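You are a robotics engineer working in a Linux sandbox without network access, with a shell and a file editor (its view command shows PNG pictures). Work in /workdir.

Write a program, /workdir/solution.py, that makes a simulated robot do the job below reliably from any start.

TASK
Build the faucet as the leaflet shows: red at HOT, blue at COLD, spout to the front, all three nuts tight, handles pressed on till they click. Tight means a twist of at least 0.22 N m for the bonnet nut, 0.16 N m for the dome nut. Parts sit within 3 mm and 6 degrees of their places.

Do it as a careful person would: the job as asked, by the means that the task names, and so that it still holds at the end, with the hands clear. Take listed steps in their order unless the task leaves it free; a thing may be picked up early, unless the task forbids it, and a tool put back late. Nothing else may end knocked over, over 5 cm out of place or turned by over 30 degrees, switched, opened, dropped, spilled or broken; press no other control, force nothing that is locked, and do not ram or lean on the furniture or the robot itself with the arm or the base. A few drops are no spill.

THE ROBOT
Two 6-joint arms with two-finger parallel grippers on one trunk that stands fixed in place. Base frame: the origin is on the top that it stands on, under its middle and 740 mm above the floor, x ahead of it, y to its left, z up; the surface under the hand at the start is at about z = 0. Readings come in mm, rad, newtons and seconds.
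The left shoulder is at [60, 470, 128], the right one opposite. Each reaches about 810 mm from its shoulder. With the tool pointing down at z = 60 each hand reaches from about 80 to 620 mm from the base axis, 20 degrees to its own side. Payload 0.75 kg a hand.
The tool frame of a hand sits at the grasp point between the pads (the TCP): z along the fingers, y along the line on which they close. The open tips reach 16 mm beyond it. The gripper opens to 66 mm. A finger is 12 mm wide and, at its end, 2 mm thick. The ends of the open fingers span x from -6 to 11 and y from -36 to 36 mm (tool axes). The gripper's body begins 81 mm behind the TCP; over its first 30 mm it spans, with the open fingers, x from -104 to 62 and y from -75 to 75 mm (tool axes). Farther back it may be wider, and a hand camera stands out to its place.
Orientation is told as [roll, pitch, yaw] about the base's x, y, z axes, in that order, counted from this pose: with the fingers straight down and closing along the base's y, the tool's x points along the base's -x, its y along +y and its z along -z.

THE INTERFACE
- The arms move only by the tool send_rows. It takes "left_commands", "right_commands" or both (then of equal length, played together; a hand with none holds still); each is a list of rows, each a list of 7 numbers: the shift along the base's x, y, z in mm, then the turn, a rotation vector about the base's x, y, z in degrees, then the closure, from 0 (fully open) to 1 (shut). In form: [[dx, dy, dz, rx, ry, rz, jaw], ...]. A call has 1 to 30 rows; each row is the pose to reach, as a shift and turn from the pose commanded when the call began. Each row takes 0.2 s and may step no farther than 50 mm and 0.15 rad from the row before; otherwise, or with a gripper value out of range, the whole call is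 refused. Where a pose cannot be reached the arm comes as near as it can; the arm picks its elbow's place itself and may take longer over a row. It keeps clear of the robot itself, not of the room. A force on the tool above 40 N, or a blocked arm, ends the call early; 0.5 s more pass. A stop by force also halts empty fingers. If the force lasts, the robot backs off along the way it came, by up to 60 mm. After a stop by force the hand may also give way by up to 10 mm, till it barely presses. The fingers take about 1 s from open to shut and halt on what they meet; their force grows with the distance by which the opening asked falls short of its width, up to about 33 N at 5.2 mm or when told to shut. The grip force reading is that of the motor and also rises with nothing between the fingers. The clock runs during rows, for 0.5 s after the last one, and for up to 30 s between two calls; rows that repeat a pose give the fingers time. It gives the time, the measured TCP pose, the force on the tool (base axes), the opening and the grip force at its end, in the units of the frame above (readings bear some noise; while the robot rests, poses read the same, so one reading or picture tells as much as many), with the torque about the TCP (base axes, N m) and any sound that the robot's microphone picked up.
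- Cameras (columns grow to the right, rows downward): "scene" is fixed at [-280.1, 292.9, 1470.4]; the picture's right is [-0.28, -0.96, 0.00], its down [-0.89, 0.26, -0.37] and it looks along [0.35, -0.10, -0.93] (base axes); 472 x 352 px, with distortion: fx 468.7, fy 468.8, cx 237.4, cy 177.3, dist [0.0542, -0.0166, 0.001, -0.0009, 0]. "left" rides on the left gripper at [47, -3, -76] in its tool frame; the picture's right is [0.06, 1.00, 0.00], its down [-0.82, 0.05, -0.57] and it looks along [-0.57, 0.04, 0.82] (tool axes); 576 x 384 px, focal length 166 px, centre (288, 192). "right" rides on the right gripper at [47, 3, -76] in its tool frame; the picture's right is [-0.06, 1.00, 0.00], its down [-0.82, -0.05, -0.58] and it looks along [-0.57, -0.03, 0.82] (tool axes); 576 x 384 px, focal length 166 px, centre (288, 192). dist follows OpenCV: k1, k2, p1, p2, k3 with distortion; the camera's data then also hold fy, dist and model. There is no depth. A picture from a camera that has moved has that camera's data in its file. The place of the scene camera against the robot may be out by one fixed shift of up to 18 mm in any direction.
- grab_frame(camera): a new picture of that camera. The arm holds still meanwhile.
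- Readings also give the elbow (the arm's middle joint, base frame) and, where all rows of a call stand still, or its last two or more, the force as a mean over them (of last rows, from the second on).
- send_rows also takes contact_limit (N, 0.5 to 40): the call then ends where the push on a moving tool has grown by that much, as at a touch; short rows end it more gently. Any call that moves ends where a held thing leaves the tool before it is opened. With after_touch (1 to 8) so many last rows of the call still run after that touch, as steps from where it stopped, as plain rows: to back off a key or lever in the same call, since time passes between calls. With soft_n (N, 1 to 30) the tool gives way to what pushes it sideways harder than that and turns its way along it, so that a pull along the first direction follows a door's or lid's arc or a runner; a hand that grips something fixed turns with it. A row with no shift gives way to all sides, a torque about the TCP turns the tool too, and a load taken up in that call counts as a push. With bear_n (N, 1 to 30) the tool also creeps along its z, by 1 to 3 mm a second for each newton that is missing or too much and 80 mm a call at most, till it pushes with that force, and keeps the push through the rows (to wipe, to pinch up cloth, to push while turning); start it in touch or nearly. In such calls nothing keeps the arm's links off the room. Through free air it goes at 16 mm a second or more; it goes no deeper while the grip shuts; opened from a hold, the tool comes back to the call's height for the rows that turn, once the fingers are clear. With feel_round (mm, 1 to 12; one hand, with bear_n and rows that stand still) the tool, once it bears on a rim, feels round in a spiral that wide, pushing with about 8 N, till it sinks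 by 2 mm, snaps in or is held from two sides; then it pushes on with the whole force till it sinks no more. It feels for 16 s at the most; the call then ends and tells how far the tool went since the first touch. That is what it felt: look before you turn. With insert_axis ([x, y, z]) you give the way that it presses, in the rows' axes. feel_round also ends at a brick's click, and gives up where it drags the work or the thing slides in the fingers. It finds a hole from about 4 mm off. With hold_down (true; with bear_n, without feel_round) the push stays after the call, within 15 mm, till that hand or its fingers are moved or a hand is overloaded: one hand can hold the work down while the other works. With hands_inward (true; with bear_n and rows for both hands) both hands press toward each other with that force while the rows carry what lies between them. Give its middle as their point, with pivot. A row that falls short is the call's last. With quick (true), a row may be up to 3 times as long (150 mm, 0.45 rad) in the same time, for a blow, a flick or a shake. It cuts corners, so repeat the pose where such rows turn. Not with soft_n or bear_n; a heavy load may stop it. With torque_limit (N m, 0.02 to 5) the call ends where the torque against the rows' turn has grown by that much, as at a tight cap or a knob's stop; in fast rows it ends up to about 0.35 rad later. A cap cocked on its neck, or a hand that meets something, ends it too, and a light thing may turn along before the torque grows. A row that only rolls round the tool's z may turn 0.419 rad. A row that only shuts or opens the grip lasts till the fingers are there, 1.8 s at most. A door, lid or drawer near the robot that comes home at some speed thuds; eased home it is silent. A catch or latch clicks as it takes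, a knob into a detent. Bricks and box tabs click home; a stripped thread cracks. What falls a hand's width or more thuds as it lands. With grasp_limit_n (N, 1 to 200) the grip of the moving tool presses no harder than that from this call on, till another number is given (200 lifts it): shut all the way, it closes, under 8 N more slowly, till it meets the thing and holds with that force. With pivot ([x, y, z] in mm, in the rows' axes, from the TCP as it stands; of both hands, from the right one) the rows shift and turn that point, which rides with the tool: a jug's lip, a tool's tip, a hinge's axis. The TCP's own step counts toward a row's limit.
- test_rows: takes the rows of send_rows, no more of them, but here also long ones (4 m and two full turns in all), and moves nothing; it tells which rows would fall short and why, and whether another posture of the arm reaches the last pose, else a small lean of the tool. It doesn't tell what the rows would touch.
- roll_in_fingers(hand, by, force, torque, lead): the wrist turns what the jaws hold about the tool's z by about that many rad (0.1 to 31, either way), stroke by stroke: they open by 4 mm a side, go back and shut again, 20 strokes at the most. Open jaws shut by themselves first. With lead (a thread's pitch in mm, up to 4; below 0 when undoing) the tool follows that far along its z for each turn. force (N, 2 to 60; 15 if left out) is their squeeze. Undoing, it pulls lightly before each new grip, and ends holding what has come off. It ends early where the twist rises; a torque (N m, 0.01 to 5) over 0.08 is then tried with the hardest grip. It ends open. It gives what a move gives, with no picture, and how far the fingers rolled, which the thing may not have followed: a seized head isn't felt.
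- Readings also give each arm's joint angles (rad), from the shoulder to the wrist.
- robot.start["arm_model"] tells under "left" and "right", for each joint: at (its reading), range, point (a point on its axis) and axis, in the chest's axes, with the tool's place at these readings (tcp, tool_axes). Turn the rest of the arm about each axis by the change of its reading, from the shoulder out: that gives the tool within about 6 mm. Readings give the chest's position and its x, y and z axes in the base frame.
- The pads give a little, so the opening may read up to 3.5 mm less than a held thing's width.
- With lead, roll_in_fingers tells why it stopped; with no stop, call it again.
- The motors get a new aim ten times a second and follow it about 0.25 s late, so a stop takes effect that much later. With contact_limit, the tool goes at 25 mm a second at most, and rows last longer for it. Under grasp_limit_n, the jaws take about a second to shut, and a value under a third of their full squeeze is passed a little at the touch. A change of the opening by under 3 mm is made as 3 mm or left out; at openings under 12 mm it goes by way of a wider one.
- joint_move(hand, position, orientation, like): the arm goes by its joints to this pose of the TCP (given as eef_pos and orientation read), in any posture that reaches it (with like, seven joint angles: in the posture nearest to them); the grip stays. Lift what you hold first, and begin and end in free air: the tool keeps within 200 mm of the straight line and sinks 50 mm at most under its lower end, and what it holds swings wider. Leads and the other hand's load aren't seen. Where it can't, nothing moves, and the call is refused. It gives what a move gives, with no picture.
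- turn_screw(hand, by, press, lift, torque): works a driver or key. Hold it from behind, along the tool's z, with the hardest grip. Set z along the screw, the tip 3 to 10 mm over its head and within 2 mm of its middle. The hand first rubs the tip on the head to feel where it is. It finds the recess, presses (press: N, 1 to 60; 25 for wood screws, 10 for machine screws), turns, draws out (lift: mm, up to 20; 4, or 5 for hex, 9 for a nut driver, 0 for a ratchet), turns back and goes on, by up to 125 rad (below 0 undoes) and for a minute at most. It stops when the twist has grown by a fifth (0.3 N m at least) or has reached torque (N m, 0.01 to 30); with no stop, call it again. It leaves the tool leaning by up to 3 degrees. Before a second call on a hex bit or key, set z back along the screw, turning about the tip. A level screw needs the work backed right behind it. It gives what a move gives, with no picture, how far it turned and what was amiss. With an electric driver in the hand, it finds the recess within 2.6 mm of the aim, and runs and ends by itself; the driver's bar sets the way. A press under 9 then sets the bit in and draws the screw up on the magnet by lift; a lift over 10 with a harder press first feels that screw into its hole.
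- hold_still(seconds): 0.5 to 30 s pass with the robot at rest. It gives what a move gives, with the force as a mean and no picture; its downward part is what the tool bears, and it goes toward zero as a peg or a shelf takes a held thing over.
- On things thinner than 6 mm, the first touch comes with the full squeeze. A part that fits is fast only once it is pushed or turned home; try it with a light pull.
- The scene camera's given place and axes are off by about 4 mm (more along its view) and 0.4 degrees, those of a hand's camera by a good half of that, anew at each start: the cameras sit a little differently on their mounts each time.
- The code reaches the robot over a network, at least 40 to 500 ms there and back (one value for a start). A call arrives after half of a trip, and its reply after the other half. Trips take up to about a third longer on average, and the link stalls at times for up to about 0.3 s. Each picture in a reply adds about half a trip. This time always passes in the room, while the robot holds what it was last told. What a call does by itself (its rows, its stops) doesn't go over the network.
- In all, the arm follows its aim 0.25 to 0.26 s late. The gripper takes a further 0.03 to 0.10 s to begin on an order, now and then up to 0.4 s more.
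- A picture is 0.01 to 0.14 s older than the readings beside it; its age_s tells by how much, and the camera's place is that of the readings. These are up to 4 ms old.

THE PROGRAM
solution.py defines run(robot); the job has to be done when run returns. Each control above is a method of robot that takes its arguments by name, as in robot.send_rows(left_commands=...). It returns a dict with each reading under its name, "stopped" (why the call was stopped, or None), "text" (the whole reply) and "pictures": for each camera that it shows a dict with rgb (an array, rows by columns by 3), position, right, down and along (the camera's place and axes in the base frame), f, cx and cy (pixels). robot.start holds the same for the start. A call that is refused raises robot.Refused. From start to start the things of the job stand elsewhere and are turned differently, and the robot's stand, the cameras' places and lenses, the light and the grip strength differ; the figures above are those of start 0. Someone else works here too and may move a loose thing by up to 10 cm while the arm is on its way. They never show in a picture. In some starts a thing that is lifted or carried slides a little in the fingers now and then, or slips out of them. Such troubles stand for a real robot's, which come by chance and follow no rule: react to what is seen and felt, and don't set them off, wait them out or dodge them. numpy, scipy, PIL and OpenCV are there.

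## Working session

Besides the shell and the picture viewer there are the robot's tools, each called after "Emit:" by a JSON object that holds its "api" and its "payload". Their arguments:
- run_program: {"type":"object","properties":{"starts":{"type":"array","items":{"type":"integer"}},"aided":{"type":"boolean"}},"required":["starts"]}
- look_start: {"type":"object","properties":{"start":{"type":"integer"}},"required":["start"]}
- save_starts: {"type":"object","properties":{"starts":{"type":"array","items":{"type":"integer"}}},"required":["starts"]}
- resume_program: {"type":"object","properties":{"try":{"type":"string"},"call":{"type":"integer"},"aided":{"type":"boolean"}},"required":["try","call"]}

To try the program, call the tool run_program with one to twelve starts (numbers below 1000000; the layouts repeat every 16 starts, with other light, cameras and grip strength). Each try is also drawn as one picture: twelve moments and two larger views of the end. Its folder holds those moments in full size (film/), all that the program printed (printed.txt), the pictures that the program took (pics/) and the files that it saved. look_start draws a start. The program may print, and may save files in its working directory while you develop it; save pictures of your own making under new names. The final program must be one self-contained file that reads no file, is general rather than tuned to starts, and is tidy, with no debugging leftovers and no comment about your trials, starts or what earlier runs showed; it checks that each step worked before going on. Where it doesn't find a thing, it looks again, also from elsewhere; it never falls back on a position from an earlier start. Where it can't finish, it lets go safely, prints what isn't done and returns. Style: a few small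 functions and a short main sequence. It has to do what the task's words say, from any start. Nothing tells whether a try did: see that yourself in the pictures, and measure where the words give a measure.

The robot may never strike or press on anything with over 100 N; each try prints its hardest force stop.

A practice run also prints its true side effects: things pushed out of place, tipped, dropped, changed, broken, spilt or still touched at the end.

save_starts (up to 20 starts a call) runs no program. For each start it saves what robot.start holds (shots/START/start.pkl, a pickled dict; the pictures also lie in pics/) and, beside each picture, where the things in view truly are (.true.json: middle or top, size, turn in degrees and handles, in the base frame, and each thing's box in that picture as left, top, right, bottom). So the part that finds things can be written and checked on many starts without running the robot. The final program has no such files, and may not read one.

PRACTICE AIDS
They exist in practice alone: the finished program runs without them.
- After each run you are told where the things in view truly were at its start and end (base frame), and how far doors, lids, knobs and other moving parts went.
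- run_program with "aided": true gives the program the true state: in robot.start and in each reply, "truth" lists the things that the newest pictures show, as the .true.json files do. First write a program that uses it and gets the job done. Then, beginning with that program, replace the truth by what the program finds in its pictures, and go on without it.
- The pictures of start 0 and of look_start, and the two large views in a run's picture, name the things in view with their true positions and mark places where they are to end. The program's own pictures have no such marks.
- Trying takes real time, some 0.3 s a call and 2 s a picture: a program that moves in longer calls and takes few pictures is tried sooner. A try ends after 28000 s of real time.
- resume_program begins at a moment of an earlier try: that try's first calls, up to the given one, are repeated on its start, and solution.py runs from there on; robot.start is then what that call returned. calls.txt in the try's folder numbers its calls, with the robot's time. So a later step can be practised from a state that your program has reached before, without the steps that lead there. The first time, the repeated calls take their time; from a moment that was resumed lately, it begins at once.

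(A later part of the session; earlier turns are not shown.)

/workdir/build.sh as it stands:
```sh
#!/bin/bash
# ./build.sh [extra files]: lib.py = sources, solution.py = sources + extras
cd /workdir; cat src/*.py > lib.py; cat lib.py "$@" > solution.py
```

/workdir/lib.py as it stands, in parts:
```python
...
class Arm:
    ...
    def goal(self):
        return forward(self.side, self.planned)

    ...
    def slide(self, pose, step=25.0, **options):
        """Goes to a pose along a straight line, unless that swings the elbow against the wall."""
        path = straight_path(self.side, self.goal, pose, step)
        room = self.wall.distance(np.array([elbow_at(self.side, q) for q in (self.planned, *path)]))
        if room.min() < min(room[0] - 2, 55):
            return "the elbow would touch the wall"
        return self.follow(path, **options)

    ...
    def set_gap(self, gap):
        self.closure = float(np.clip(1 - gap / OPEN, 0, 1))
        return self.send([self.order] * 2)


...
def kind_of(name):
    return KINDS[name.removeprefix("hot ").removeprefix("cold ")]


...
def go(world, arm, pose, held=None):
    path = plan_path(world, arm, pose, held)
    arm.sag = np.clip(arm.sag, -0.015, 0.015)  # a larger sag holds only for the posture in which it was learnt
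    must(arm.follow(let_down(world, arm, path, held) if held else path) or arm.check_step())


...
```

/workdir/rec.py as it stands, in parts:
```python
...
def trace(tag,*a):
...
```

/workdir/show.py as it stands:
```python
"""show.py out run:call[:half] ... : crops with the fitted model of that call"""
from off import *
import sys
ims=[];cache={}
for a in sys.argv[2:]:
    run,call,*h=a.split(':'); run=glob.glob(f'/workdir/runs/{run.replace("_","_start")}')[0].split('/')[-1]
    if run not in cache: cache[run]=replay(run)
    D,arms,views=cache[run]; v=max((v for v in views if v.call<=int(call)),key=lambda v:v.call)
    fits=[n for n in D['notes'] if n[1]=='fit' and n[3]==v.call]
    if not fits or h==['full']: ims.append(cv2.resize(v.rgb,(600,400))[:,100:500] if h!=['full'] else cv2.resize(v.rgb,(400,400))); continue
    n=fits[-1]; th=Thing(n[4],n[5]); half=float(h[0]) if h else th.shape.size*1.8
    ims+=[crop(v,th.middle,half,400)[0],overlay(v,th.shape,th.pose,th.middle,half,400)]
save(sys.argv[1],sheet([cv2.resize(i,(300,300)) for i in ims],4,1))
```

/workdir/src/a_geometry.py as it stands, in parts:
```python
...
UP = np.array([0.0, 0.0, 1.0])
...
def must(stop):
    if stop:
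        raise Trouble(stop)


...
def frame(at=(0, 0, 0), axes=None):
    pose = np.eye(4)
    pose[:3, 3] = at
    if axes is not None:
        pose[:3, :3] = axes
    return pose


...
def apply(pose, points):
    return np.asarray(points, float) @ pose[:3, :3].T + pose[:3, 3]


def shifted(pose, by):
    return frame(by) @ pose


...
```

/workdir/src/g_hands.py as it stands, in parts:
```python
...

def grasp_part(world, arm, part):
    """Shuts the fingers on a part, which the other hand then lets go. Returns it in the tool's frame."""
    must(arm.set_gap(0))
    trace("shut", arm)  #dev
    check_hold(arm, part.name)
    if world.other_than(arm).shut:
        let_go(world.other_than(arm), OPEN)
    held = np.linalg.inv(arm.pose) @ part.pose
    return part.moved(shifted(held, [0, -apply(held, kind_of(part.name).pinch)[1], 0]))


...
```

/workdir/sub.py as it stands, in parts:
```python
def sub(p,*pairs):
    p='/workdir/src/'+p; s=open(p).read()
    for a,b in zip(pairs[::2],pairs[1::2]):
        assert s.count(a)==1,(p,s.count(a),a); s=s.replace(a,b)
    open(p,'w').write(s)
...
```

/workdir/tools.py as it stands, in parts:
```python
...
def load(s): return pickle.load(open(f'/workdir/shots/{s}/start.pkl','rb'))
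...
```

```bash
cd /workdir && ./build.sh rec.py && ./py show.py a 029_192:414 029_192:416 029_192:450 029_192:456 029_240:421 029_240:428 029_240:459 029_240:466 && ./py - <<'E'
from off import *
import pickle
for run,a,b in (('029_start192',415,425),('029_start192',433,441),('029_start192',449,456),('029_start208',426,437),('029_start240',420,428)):
    D=pickle.load(open(f'runs/{run}/log.pkl','rb'))
    print(run)
    for i in range(a-1,b):
        n,kw,r=D['log'][i]
        if n=='send_rows':
            k=[k for k in kw if 'commands' in k][0]; s=k.split('_')[0]
            print(i+1,len(kw[k]),np.round(kw[k][-1],2),np.array(r[s+'_eef_pos']),np.round(np.degrees(r[s+'_orientation']),1),r[s+'_contact_force'],r[s+'_finger_gap'])
E
```

```text
029_start192
415 4 [-21.3 -11.8 -12.5  -0.5  -0.7  -0.2   0.4] [379.6  91.1  49.9] [ 45.7   0.1 117. ] [10.3, -7.1, -1.7] 39.8
417 3 [ -8.7  -4.5 -11.3   0.1  -0.   -0.2   0.4] [369.9  86.3  40.7] [ 45.6   0.1 116.9] [9.5, -5.7, -3.4] 39.8
418 2 [ 2.3  2.3  0.9 -0.6  0.2  0.3  0.4] [371.2  88.   39.9] [ 45.7   0.7 117.1] [9.3, -6.1, -3.1] 39.8
419 2 [ 1.3 -1.2  3.6 -0.5 -0.1 -0.1  0.4] [372.6  87.1  43.9] [ 46.    1.1 117. ] [7.0, -5.6, -3.4] 39.8
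420 2 [-2.5  1.3 -2.4  0.2  0.6 -0.1  0.4] [372.1  86.7  44.5] [ 46.2   1.2 117. ] [4.9, -4.6, -1.4] 39.8
421 4 [-5.8 -4.3 -5.9  0.2 -0.1 -0.   0.4] [367.2  86.3  37.3] [ 46.3   0.9 117. ] [8.2, -5.2, -2.6] 39.8
422 2 [-0.5 -0.7  0.3 -0.1  0.1  0.   0.4] [366.4  85.3  37.5] [ 46.3   1.  117. ] [7.6, -5.5, -2.6] 39.8
423 2 [0. 0. 0. 0. 0. 0. 1.] [366.5  84.3  41.6] [ 46.4   1.5 117.1] [1.1, -1.3, -0.5] 0.0
424 2 [ 1.3  1.1 -0.7  0.2  0.1  0.3  1. ] [367.3  85.1  40.7] [ 46.4   1.5 117.5] [7.0, -3.7, -0.8] 0.0
425 2 [0.  0.  0.  0.  0.  0.  0.4] [367.3  85.1  40.8] [ 46.4   1.5 117.5] [3.0, -2.0, -0.6] 40.0
029_start192
433 4 [-19.3  -8.  -13.7   0.1  -1.1  -0.5   0.4] [368.7  85.6  49.5] [-47.   -0.2 -65. ] [10.3, -6.6, -2.8] 40.0
435 3 [ -9.2  -4.  -12.2   0.2  -0.1  -0.1   0.4] [359.2  82.1  36.7] [-46.7  -0.2 -65.2] [8.8, -6.1, -2.9] 40.0
436 2 [ 1.3 -1.8  4.2 -0.5 -0.6 -0.1  0.4] [359.6  80.6  38.7] [-46.5  -0.6 -65.4] [1.6, -1.2, -4.1] 40.0
437 2 [-1.   0.8  0.5  0.1  0.1 -0.   0.4] [360.   80.2  41. ] [-46.4  -0.8 -65.4] [6.9, -5.3, -3.5] 40.0
438 4 [-5.2 -3.8 -3.6 -0.5  0.4  0.3  0.4] [354.5  78.   37.9] [-46.8  -1.  -65.1] [9.1, -7.2, -3.1] 40.0
439 2 [0. 0. 0. 0. 0. 0. 1.] [354.8  77.   41.9] [-46.7  -1.6 -65. ] [4.9, -3.8, -1.6] 0.0
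440 2 [ 1.1  1.1 -1.1  0.1  0.3  0.5  1. ] [355.6  77.8  41.1] [-46.9  -1.6 -64.4] [8.6, -6.1, -0.1] 0.0
441 2 [0.  0.  0.  0.  0.  0.  0.4] [355.4  78.   41.3] [-46.9  -1.4 -64.3] [1.3, -0.8, -1.5] 40.0
029_start192
449 4 [-16.  -20.5 -18.8   0.1   0.1  -0.4   0.4] [351.9  86.4  53.3] [ 49.6  18.6 131.8] [1.4, 0.3, 1.7] 40.0
451 3 [ -4.8 -10.5  -7.8  -0.1  -0.1   0.1   0.4] [344.8  76.6  45.4] [ 49.7  18.3 131.8] [-1.6, 1.9, 2.7] 40.0
452 2 [ 2.6  2.1 -1.9 -0.2  0.3  0.2  0.4] [345.9  77.7  42.3] [ 49.8  18.  131.9] [-4.6, 2.5, 1.3] 40.0
453 4 [-4.7 -6.9 -5.2 -0.1  0.1 -0.2  0.4] [343.1  73.5  36. ] [ 50.2  17.8 132. ] [-4.1, 4.2, 2.5] 40.0
454 2 [0. 0. 0. 0. 0. 0. 1.] [344.2  72.6  35.7] [ 50.1  18.  132.3] [-1.5, 1.4, 1.1] 16.9
455 8 [-1.2  1.2 62.7 -0.5 -1.  -0.4  1. ] [342.4  73.9  82.5] [ 49.8  17.7 131.7] [1.6, -2.4, -6.8] 16.8
029_start208
427 4 [-18.9 -11.8 -10.8  -0.8  -1.    0.1   0.4] [382.6  94.   52.6] [ 46.3   0.6 117.3] [9.8, -5.4, -2.6] 40.0
429 3 [ -8.2  -4.1 -11.2   0.1   0.   -0.1   0.4] [373.1  89.1  41.7] [ 46.3   0.7 117.2] [9.6, -6.0, -2.5] 40.0
430 2 [-0.1 -0.7  1.2 -0.2 -0.   0.2  0.4] [373.   89.   42.1] [ 46.3   0.7 117.2] [8.5, -5.2, -3.0] 40.0
431 4 [-4.  -2.5 -4.9 -0.  -0.1  0.2  0.4] [370.2  86.6  37.8] [ 46.2   0.9 117.5] [9.5, -5.7, -1.9] 40.0
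432 2 [-0.8 -0.5  0.4 -0.1  0.1  0.1  0.4] [368.9  86.1  38.1] [ 46.3   0.9 117.4] [9.2, -6.7, -2.1] 40.0
433 2 [0. 0. 0. 0. 0. 0. 1.] [368.9  84.8  41.8] [ 46.4   1.4 117.7] [6.4, -4.9, -1.0] 0.0
434 2 [ 0.8  0.2 -1.8  0.3  0.3  0.2  1. ] [368.8  84.8  41.8] [ 46.4   1.4 117.8] [7.9, -4.1, 0.5] 0.0
435 2 [0.  0.  0.  0.  0.  0.  0.4] [368.9  85.1  41.7] [ 46.2   1.3 117.7] [2.0, -1.8, -1.8] 40.0
436 6 [30.5 18.4 31.   0.5  0.3 -0.3  0.4] [400.4 100.3  79.9] [ 46.1   1.3 117.5] [-8.9, 5.7, -0.3] 40.0
437 11 [-36.2 -35.  107.7  11.  -44.1 -21.9   0. ] [365.1  66.  175.1] [ 2.3  1.  92.6] [1.6, -1.4, -2.3] 65.9
029_start240
420 4 [-21.2 -12.2 -14.6  -0.6  -0.9  -0.7   0.4] [379.9  89.1  49.3] [ 45.5   0.4 115.4] [10.3, -6.0, -3.0] 39.8
422 3 [ -9.   -4.6 -11.6   0.    0.1  -0.    0.4] [370.4  84.8  38.4] [ 45.2   0.2 115.5] [9.7, -6.0, -2.1] 39.8
423 2 [ 1.6  3.   2.1 -0.5  0.7  0.1  0.4] [371.7  86.3  40.3] [ 45.9   0.8 115.5] [7.2, -6.0, -3.2] 39.8
424 2 [ 2.2 -2.3  3.8 -0.6 -0.5 -0.   0.4] [372.1  85.   43.8] [ 46.2   1.2 115.4] [-1.3, 1.2, -3.2] 39.8
425 4 [-7.5 -2.9 -9.6  0.4  0.3  0.1  0.4] [367.4  83.2  36.6] [ 46.3   0.9 115.8] [8.8, -5.3, -1.3] 39.8
426 2 [0. 0. 0. 0. 0. 0. 1.] [367.6  82.9  36.3] [ 46.1   1.2 115.8] [10.7, -6.7, -1.3] 16.6
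427 8 [-1.   1.  53.2  0.1  0.1 -0.1  1. ] [366.4  83.9  81.1] [ 46.2   0.2 115.6] [2.2, -1.0, -6.3] 16.6
```

View /workdir/v/a.png

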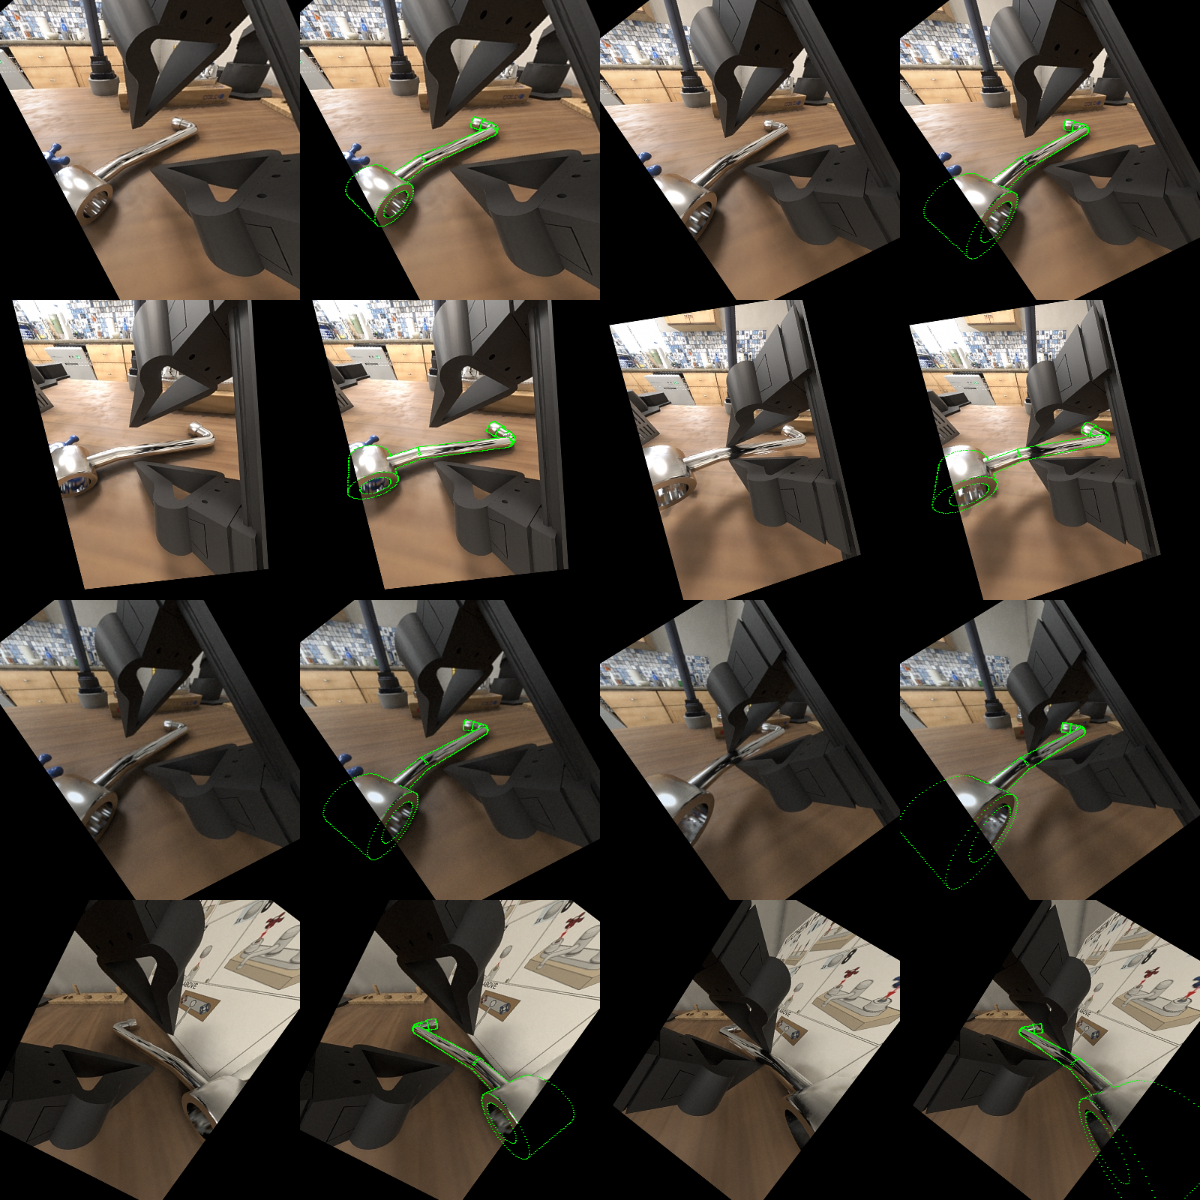

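```bash
cd /workdir && grep -n '!!' runs/029_start240/trace.txt | cut -c1-260 | head -20; python3 - <<'E'
import pickle
D=pickle.load(open('/workdir/runs/029_start240/log.pkl','rb'))
for i,(n,kw,r) in enumerate(D['log']):
    if r.get('stopped'): print(i+1,r['stopped'][:150],{k:v for k,v in kw.items() if 'comm' not in k})
E
```

```text
86:#181  !! stopped in row 10 (left hand): the torque grew by the amount asked; the commanded pose is now the measured one
147:#297  !! stopped in row 10 (left hand): the torque grew by the amount asked; the commanded pose is now the measured one
241:#429  !! stopped in row 9 (left hand): the held thing left the tool; the commanded pose is now the measured one
249:#446  !! stopped in row 8 (left hand): the held thing left the tool; the commanded pose is now the measured one
364:#679  !! stopped in row 9 (left hand): the torque grew by the amount asked; the commanded pose is now the measured one
414:#756  !! heard: snap
450:#809  !! heard: snap stopped in row 3 (left hand): the force on the tool passed its limit at 43 N (the readings are from after the stop); the commanded pose is now the measured one
181 stopped in row 10 (left hand): the torque grew by the amount asked; the commanded pose is now the measured one {'torque_limit': 0.15}
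297 stopped in row 10 (left hand): the torque grew by the amount asked; the commanded pose is now the measured one {'torque_limit': 0.15}
429 stopped in row 9 (left hand): the held thing left the tool; the commanded pose is now the measured one {}
446 stopped in row 8 (left hand): the held thing left the tool; the commanded pose is now the measured one {}
679 stopped in row 9 (left hand): the torque grew by the amount asked; the commanded pose is now the measured one {'torque_limit': 0.15}
809 stopped in row 3 (left hand): the force on the tool passed its limit at 43 N (the readings are from after the stop); the commanded pose is now the mea {}
```

```bash
cd /workdir && cp -r src bak/src11 && cat sub.py && python3 - <<'E'
from sub import *
sub('g_hands.py','''def grasp_part(world, arm, part):
    """Shuts the fingers on a part, which the other hand then lets go. Returns it in the tool's frame."""
    must(arm.set_gap(0))
''','''def close_in(arm, part):
    """Where the table has kept a slanted hand too high, closes it part way and sinks till the part is midway between the pads."""
    kind, slant = kind_of(part.name), arm.goal[2, 1]
    aside = apply(np.linalg.inv(arm.goal) @ part.pose, kind.pinch)[1]
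    if abs(slant) > 0.3 and aside / slant < -2:
        must(arm.set_gap(min(kind.width + 10, arm.gap)))
        must(arm.slide(shifted(arm.goal, aside / slant * UP), step=2))


def grasp_part(world, arm, part):
    """Shuts the fingers on a part, which the other hand then lets go. Returns it in the tool's frame."""
    close_in(arm, part)
    trace("closed in", arm)  #dev
    must(arm.set_gap(0))
''')
E
cat src/a_geometry.py src/c0_view.py src/c1_shapes.py src/c2_models.py
```

```text
def sub(p,*pairs):
    p='/workdir/src/'+p; s=open(p).read()
    for a,b in zip(pairs[::2],pairs[1::2]):
        assert s.count(a)==1,(p,s.count(a),a); s=s.replace(a,b)
    open(p,'w').write(s)
def cut(p,start,end,new):
    p='/workdir/src/'+p; s=open(p).read(); a=s.index(start); b=s.index(end,a+1) if end else len(s)
    open(p,'w').write(s[:a]+new+s[b:])
"""Builds the kitchen faucet of the leaflet with two arms and their hand cameras.

Lengths are in mm, angles in rad, poses are 4 x 4 matrices in the robot's base frame.
"""
import copy
import itertools
from collections import Counter
from contextlib import suppress
from dataclasses import dataclass
from functools import cached_property, lru_cache, partial

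import cv2
import numpy as np
from scipy.optimize import least_squares
from scipy.spatial import KDTree
from scipy.spatial.transform import Rotation

UP = np.array([0.0, 0.0, 1.0])
DOWN = np.diag([-1.0, 1.0, -1.0])


class Trouble(Exception):
    """A step did not work as planned."""


class Lost(Exception):
    """The job cannot go on."""


def must(stop):
    if stop:
        raise Trouble(stop)


# ---------------------------------------------------------------- geometry

def frame(at=(0, 0, 0), axes=None):
    pose = np.eye(4)
    pose[:3, 3] = at
    if axes is not None:
        pose[:3, :3] = axes
    return pose


def turn(vector):
    return cv2.Rodrigues(np.array(vector, float))[0]


def turn_vector(axes):
    return Rotation.from_matrix(axes).as_rotvec()


def turn_y(angle):
    c, s = np.cos(angle), np.sin(angle)
    return np.array([[c, 0, s], [0, 1, 0], [-s, 0, c]])


def turn_z(angle):
    c, s = np.cos(angle), np.sin(angle)
    return np.array([[c, -s, 0], [s, c, 0], [0, 0, 1]])


def mean_frame(poses):
    poses = np.array(poses)
    return frame(poses[:, :3, 3].mean(0), Rotation.from_matrix(poses[:, :3, :3]).mean().as_matrix())


def apply(pose, points):
    return np.asarray(points, float) @ pose[:3, :3].T + pose[:3, 3]


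def shifted(pose, by):
    return frame(by) @ pose


def unit(v):
    return v / np.maximum(np.linalg.norm(v, axis=-1, keepdims=True), 1e-9)


def wrap(angle, period=2 * np.pi):
    return (angle + period / 2) % period - period / 2


def heading(v):
    return np.arctan2(v[1], v[0])


def plane_grid(origin, across, up, width, height):
    columns, rows = np.meshgrid(np.arange(width), np.arange(height))
    return np.array(origin) + columns[..., None] * np.array(across) + rows[..., None] * np.array(up)


def hand_pose(at, roll, pitch, yaw):
    """Tool pose from angles in degrees, counted from fingers straight down."""
    return frame(at, Rotation.from_euler("xyz", [roll, pitch, yaw], degrees=True).as_matrix() @ DOWN)


# -------------------------------------------------------------- kinematics

SHOULDERS = {"left": np.array([60.0, 470.0, 128.0]), "right": np.array([60.0, -470.0, 128.0])}
UPPER_ARM = np.array([59.55, 0.0, 300.0])
FOREARM, HAND_LENGTH = 300.0, 199.75
JOINT_LOW = np.array([-2.9, -1.7, 0.3, -2.9, 0.2, -2.95])
JOINT_HIGH = np.array([2.9, 1.17, 3.02, 2.9, 2.12, 2.95])
STRETCHED = 0.5


def elbow_at(side, q):
    return SHOULDERS[side] + turn_z(q[0]) @ turn_y(q[1]) @ UPPER_ARM


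def forward(side, q):
    axes = turn_z(q[0]) @ turn_y(q[1] + q[2])
    wrist = elbow_at(side, q) + FOREARM * axes[:, 2]
    axes = axes @ turn_z(q[3]) @ turn_y(q[4]) @ turn_z(q[5])
    return frame(wrist + HAND_LENGTH * axes[:, 2], axes)


def inverse(side, pose):
    """Joint angles for a tool pose, elbow up; a pose out of reach gives the stretched arm."""
    wrist = pose[:3, 3] - HAND_LENGTH * pose[:3, 2] - SHOULDERS[side]
    upper, bend = np.linalg.norm(UPPER_ARM), np.arctan2(UPPER_ARM[0], UPPER_ARM[2])
    span = min(np.linalg.norm(wrist), upper + FOREARM - 1e-6)
    inner = np.arccos((upper ** 2 + span ** 2 - FOREARM ** 2) / (2 * upper * span))
    knee = np.arccos((upper ** 2 + FOREARM ** 2 - span ** 2) / (2 * upper * FOREARM))
    q = [heading(wrist), np.arctan2(np.hypot(*wrist[:2]), wrist[2]) - inner - bend, np.pi - knee + bend]
    rest = (turn_z(q[0]) @ turn_y(q[1] + q[2])).T @ pose[:3, :3]
    return np.array(q + [heading(rest[:, 2]), np.arccos(np.clip(rest[2, 2], -1, 1)), np.arctan2(rest[2, 1], -rest[2, 0])])


def within_limits(q):
    return bool(np.all(q > JOINT_LOW) and np.all(q < JOINT_HIGH))


# ---------------------------------------------------------------- pictures

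RED, BLUE, BRASS, GREY, WOOD, TABLE, OTHER = range(7)
CHROME = GREY + 6
# Corners of one finger: tool x, distance outward from its pad, tool z.
FINGER = np.array([(-1.6, -0.2, 15), (8.8, -0.2, 15.8), (8.8, 2, 15.8), (-22, 4.5, -45), (26, 7, -38), (25, 26, -38),
                   (29, 26, -48), (-20, 6, -68), (22, 45, -68), (-20, 90, -68)])
# The outline that an open finger shows to its hand's camera, in the tool frame.
FINGER_OUTLINE = np.array([(19.72, 55.4, -38), (8.55, 33.33, 15.38), (-1.13, 32.95, 14.5), (-19.04, 37.52, -40)])


class View:
    """A hand camera's picture, with the camera's place corrected by its arm's calibration."""

    def __init__(self, arm, picture):
        self.arm, self.rgb, self.gap = arm, picture["rgb"], arm.gap
        self.focal = picture["f"]
        self.centre = np.array([picture["cx"], picture["cy"]]) - 0.5
        self.reported, self.read_pose = camera_frame(picture), arm.read_pose()
        self.locate()

    def locate(self):
        self.joints = inverse(self.arm.side, self.reported @ np.linalg.inv(self.arm.mount))
        self.tool = forward(self.arm.side, self.joints + self.arm.errors[:6])
        self.camera = self.tool @ self.arm.true_mount()
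        self.eye = self.camera[:3, 3]

    @cached_property
    def free(self):
        return self.clear_of_fingers(1)

    def logs(self):
        return np.log(cv2.GaussianBlur(self.rgb.astype(np.float32), (0, 0), 0.6) + 20)

    def tints(self):
        logs = self.logs()
        return logs[..., ::2] - logs[..., 1:2]

    @cached_property
    def paints(self):
        """How much each pixel looks like each paint, judged against the table's colour."""
        a, b = np.moveaxis(cv2.GaussianBlur(self.tints(), (0, 0), 0.5) - self.arm.table_tint, 2, 0)
        red, blue, brass = ramp(np.minimum(a, a + b), 0.1, 0.22), ramp(b, 0.29, 0.39), ramp(-a - b, 0.14, 0.22)
        plain = (1 - red) * (1 - blue) * (1 - brass)
        grey = plain * ramp((b - a) / self.arm.white, 0.48, 0.76)
        wood = (plain - grey) * ramp(-a - b, 0.025, 0.055)
        return packed([red, blue, brass, grey, wood, plain - grey - wood])

    @cached_property
    def slopes(self):
        logs = self.logs()
        return packed([cv2.Scharr(logs, -1, *order, scale=1 / 32) for order in ((1, 0), (0, 1))])

    def project(self, points):
        local = (np.asarray(points) - self.eye) @ self.camera[:3, :3]
        return self.centre + self.focal * local[..., :2] / np.maximum(local[..., 2:], 1e-3)

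    def local_rays(self, pixels):
        flat = (np.asarray(pixels, float) - self.centre) / self.focal
        return unit(np.concatenate([flat, np.ones_like(flat[..., :1])], axis=-1))

    def sample(self, image, points):
        return read_pixels(image, self.project(points))

    def clear_of_fingers(self, margin):
        mask = np.ones(self.rgb.shape[:2], np.uint8)
        for sign in (-1, 1):
            corners = self.project(apply(self.tool, (FINGER + [0, self.gap / 2, 0]) * [1, sign, 1]))
            cv2.fillConvexPoly(mask, cv2.convexHull(np.round(corners).astype(np.int32)), 0)
        mask[-25:] = 0
        return cv2.erode(mask, np.ones((2 * margin + 1,) * 2), borderValue=0)


def ramp(x, low, high):
    return np.clip((x - low) / (high - low), 0, 1)


def camera_frame(picture):
    axes = np.array([picture["right"], picture["down"], picture["along"]]).T
    return frame(picture["position"], Rotation.from_matrix(axes).as_matrix())


def packed(layers):
    """Layers of a picture in fixed point, which read_pixels undoes."""
    return (np.dstack(layers) * 8192).astype(np.int16)


def read_pixels(image, pixels):
    flat = np.clip(pixels, -9, 9999).astype(np.float32).reshape(-1, 2)
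    padded = np.resize(flat, (len(flat) // 512 + 1, 512, 2))
    values = cv2.remap(image, padded, None, cv2.INTER_LINEAR).reshape(-1, *image.shape[2:])
    values = values[:len(flat)].reshape(*pixels.shape[:-1], *image.shape[2:])
    return values / np.float32(8192) if image.dtype == np.int16 else values


# ------------------------------------------------------------------ shapes

class Lathe:
    """A solid of revolution. The profile lists (radius, height, paint of the next face) anticlockwise."""

    def __init__(self, profile, pose=None):
        self.pose = np.eye(4) if pose is None else pose
        self.back = np.linalg.inv(self.pose)
        self.corners = np.array([p[:2] for p in profile], float)
        self.paints = np.array([p[2] for p in profile])
        self.sides = np.roll(self.corners, -1, axis=0) - self.corners
        self.normals = unit(self.sides[:, ::-1] * [1, -1])
        self.real = self.corners[:, 0] + self.corners[:, 0] + self.sides[:, 0] > 0
        self.low = self.corners[:, 1].min() - 8
        self.field = self.distance_field()

    def distance_field(self):
        width, height = (4 * (self.corners.max(0) - [0, self.low] + 8)).astype(int)
        solid = np.zeros((height, width), np.uint8)
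        cv2.fillPoly(solid, [np.round(4 * (self.corners - [0, self.low])).astype(np.int32)], 1)
        inside, outside = (cv2.distanceTransform(m, cv2.DIST_L2, cv2.DIST_MASK_PRECISE) for m in (solid, 1 - solid))
        return (outside - np.maximum(inside - 1, 0)) / 4

    def distance(self, points):
        p = apply(self.back, points)
        r, z = 4 * np.hypot(p[..., 0], p[..., 1]), 4 * (p[..., 2] - self.low)
        row, column = np.clip(z, 0, len(self.field) - 1), np.minimum(r, self.field.shape[1] - 1)
        return self.field[(row + 0.5).astype(int), (column + 0.5).astype(int)] + np.hypot(r - column, z - row) / 4

    def edges(self, eye, step):
        """Points and directions of the rims and outlines that show from the eye."""
        eye = apply(self.back, eye)
        points, directions = [], []
        for k, (r, z) in enumerate(self.corners):
            before, after = self.normals[k - 1], self.normals[k]
            if r > 0:
                out = circle(max(int(6.3 * r / step), 8))
                sight = np.column_stack([out @ eye - r, np.full(len(out), eye[2] - z)])
                sharp = before @ after < 0.75 or self.paints[k - 1] != self.paints[k]
                keep = ((sight @ before > 0) != (sight @ after > 0)) | (sharp & (sight @ after > 0))
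                points.append(r * out[keep] + z * UP)
                directions.append(np.cross(UP, out[keep]))
            cosine = (after[0] * r - after[1] * (eye[2] - z)) / max(after[0] * np.hypot(*eye[:2]), 1e-6)
            if self.real[k] and after[0] > 0.05 and abs(cosine) < 1:
                along = self.corners[k] + np.outer(midpoints(np.linalg.norm(self.sides[k]), step), self.sides[k])
                for sign in (-1, 1):
                    out = turn_z(heading(eye) + sign * np.arccos(cosine))[:, 0]
                    points.append(along @ [out, UP])
                    directions.append(np.tile(unit(self.sides[k] @ [out, UP]), (len(along), 1)))
        return apply(self.pose, np.concatenate(points)), np.concatenate(directions) @ self.pose[:3, :3].T

    def skin(self, step):
        """Points spread over the surface, with their normals and paints."""
        rows = []
        for corner, side, normal, paint in zip(*(a[self.real] for a in (self.corners, self.sides, self.normals, self.paints))):
            for r, z in corner + np.outer(midpoints(np.linalg.norm(side), step), side):
                out = circle(max(int(6.3 * r / step), 3))
                rows.append(np.column_stack([r * out + z * UP, normal[0] * out + normal[1] * UP, np.full(len(out), paint)]))
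        rows = np.concatenate(rows)
        return apply(self.pose, rows[:, :3]), rows[:, 3:6] @ self.pose[:3, :3].T, rows[:, 6].astype(int)


class Slab:
    """An upright block, with its ends rounded by the given radius."""

    def __init__(self, centre, size, paint=OTHER, radius=0.0):
        self.centre, self.half, self.paint, self.radius = np.array(centre, float), np.array(size) / 2, paint, radius

    def distance(self, points):
        d = np.abs(points - self.centre) - self.half + [self.radius, self.radius, 0]
        flat = np.linalg.norm(np.maximum(d[..., :2], 0), axis=-1) + np.minimum(d[..., :2].max(-1), 0) - self.radius
        return np.hypot(np.maximum(flat, 0), np.maximum(d[..., 2], 0)) + np.minimum(np.maximum(flat, d[..., 2]), 0)

    def outline(self, step):
        points, normals = [], []
        for k in range(4):
            axes = turn_z(k * np.pi / 2)
            a, b = np.abs(self.half @ axes)[:2] - self.radius
            for t in midpoints(2 * b, step) if b else []:
                points.append(axes @ [a + self.radius, b * (2 * t - 1), 0])
                normals.append(axes[:, 0])
            for t in midpoints(1.57 * self.radius, step) if self.radius else []:
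                normals.append(axes @ turn_z(t * np.pi / 2)[:, 0])
                points.append(axes @ [a, b, 0] + self.radius * normals[-1])
        return np.array(points) + self.centre, np.array(normals)

    def edges(self, eye, step):
        points, normals = self.outline(3 * step)
        lift = self.half[2] * UP
        return np.concatenate([points + lift, points - lift]), np.tile(np.cross(UP, normals), (2, 1))

    def skin(self, step):
        x, y = np.meshgrid(*((2 * midpoints(2 * h, 3 * step) - 1) * h for h in self.half[:2]))
        top = self.centre + np.column_stack([x.ravel(), y.ravel(), np.full(x.size, self.half[2])])
        top = top[self.distance(top) < 0.1]
        return top, np.tile(UP, (len(top), 1)), np.full(len(top), self.paint)


class Shape:
    """Solids joined into one rigid thing."""

    def __init__(self, *solids):
        self.solids = solids
        points, normals, paints = (np.concatenate(a) for a in zip(*(solid.skin(2.5) for solid in solids)))
        outer = self.distance(points + 0.6 * normals) > 0.2
        self.points, self.normals, self.paints = points[outer], normals[outer], paints[outer]
        self.middle = (points.min(0) + points.max(0)) / 2
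        self.size = np.linalg.norm(points - self.middle, axis=1).max()

    def distance(self, points):
        return np.min([solid.distance(points) for solid in self.solids], axis=0)

    def edges(self, eye, step):
        return (np.concatenate(a) for a in zip(*(solid.edges(eye, step) for solid in self.solids)))


def circle(count):
    angles = (np.arange(count) + 0.5) * 2 * np.pi / count
    return np.column_stack([np.cos(angles), np.sin(angles), np.zeros(count)])


def midpoints(length, step):
    count = max(round(length / step), 1)
    return (np.arange(count) + 0.5) / count


def rod(start, end, radius, paint):
    start, end = np.array(start, float), np.array(end, float)
    length = np.linalg.norm(end - start)
    profile = [(0, 0, paint), (radius, 0, paint), (radius, length, paint), (0, length, paint)]
    return Lathe(profile, frame(start, swivel(UP, end - start)))


def swivel(a, b):
    """The shortest turn from one direction to another."""
    return Rotation.align_vectors([b], [a])[0].as_matrix()


# ------------------------------------------------- the things of the job

SEAT_SPACING = 101.6
PIPE = unit(np.array([123.0, 0.0, 55.0]))


def cartridge_shape(paint):
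    return Shape(Lathe([(0, 0, paint), (7.5, 0, paint), (8.5, 1, paint), (8.5, 17, BRASS), (11, 17, BRASS), (11, 19, BRASS),
                        (8, 19, paint), (8, 32, paint), (7, 33, paint), (3.8, 33, BRASS), (3.8, 48, BRASS), (3, 49, BRASS),
                        (0, 49, BRASS)]))


def handle_shape(paint):
    hub = Lathe([(4, 0, paint), (10, 0, paint), (11, 8, paint), (11, 25, paint), (10.3, 26, paint), (9.3, 26, GREY), (0, 26, OTHER),
                 (0, 14, OTHER), (4, 14, OTHER)])
    spoke = [(0, 9, paint), (3.6, 9, paint), (3.6, 21, paint), (5, 24, paint), (5, 26.5, paint), (3.5, 29, paint), (0, 30, paint)]
    return Shape(hub, *(Lathe(spoke, frame(20 * UP, turn_z(k * np.pi / 2) @ turn_y(np.pi / 2))) for k in range(4)))


def base_shape():
    seat = [(0, 55, BRASS), (12, 55, BRASS), (12, 64, BRASS), (13.3, 65, BRASS), (13.3, 73.5, BRASS), (12, 75, BRASS),
            (9.5, 75, BRASS), (9.3, 60, BRASS), (0, 60, BRASS)]
    post = [(0, 55, GREY), (21.5, 55, GREY), (21.5, 66, GREY), (12, 66, BRASS), (12, 113, BRASS), (10.5, 115, BRASS),
            (8, 115, BRASS), (8, 124.5, BRASS), (6.5, 126, BRASS), (0, 126, BRASS)]
    return Shape(Slab((0, 0, 20), (300, 110, 40), WOOD), Slab((0, 0, 50), (262, 58, 20), GREY, 29), Lathe(post),
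                 *(Lathe(seat, frame((x, 0, 0))) for x in (-SEAT_SPACING, SEAT_SPACING)),
                 *(rod((x, -42, 39), (x, -42, 40.3), 6.8, paint) for x, paint in ((-124.7, RED), (124.7, BLUE))))


def spout_shape():
    hub = Lathe([(12.3, 0, CHROME), (19.5, 0, CHROME), (19.5, 43, CHROME), (12.3, 43, OTHER)])
    bends = [(15, 0, 21.5), (53, 0, 25.5), (176, 0, 80.5), (186, 0, 79), (190.5, 0, 70), (190.5, 0, 56)]
    return Shape(hub, *(rod(a, b, 8.2, CHROME) for a, b in zip(bends, bends[1:])), rod((190.5, 0, 38), (190.5, 0, 57), 10.8, CHROME))


def fittings_shape():
    """The sockets, bars and pegs on the parts board."""
    socket = [(9, 12, WOOD), (12.5, 12, WOOD), (12.5, 22, WOOD), (9, 22, WOOD)]
    return Shape(*(Lathe(socket, frame((x, -35, 0))) for x in (-9, 67)), *(Slab((x, -35, 16), (6, 30, 8), WOOD) for x in (-99, -81)),
                 rod((100, 38, 12), (100, 38, 40), 11.5, WOOD), rod((-90, 38, 12), (-90, 38, 50), 9, WOOD))


SHAPES = {
    "base": base_shape(),
    "board": Shape(Slab((0, 0, 6), (280, 150, 12), WOOD)),
    "fittings": fittings_shape(),
    "leaflet": Shape(Slab((148.5, 0, -1), (297, 420, 2), GREY)),
    "hot cartridge": cartridge_shape(RED),
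    "cold cartridge": cartridge_shape(BLUE),
    "bonnet nut": Shape(Lathe([(13.5, 0, BRASS), (16.6, 0, BRASS), (16.6, 15, BRASS), (16, 16, BRASS), (8.5, 16, OTHER),
                               (8.5, 13, OTHER), (13.5, 13, OTHER)])),
    "bell cover": Shape(Lathe([(18.3, 0, CHROME), (25.5, 0, CHROME), (25.5, 2.5, CHROME), (23, 8, CHROME), (21, 20, CHROME),
                               (18.5, 28, CHROME), (8.5, 28, OTHER), (8.5, 23, OTHER), (18.3, 23, OTHER)])),
    "bearing ring": Shape(Lathe([(12.4, 0, GREY), (19.5, 0, GREY), (19.5, 4, GREY), (12.4, 4, GREY)])),
    "spout": spout_shape(),
    "dome nut": Shape(Lathe([(8, 0, CHROME), (19, 0, CHROME), (19, 13, CHROME), (18, 16, GREY), (13, 19.7, GREY),
                             (0, 22, OTHER), (0, 13, OTHER), (8, 13, OTHER)])),
    "hot handle": handle_shape(RED),
    "cold handle": handle_shape(BLUE),
}
```

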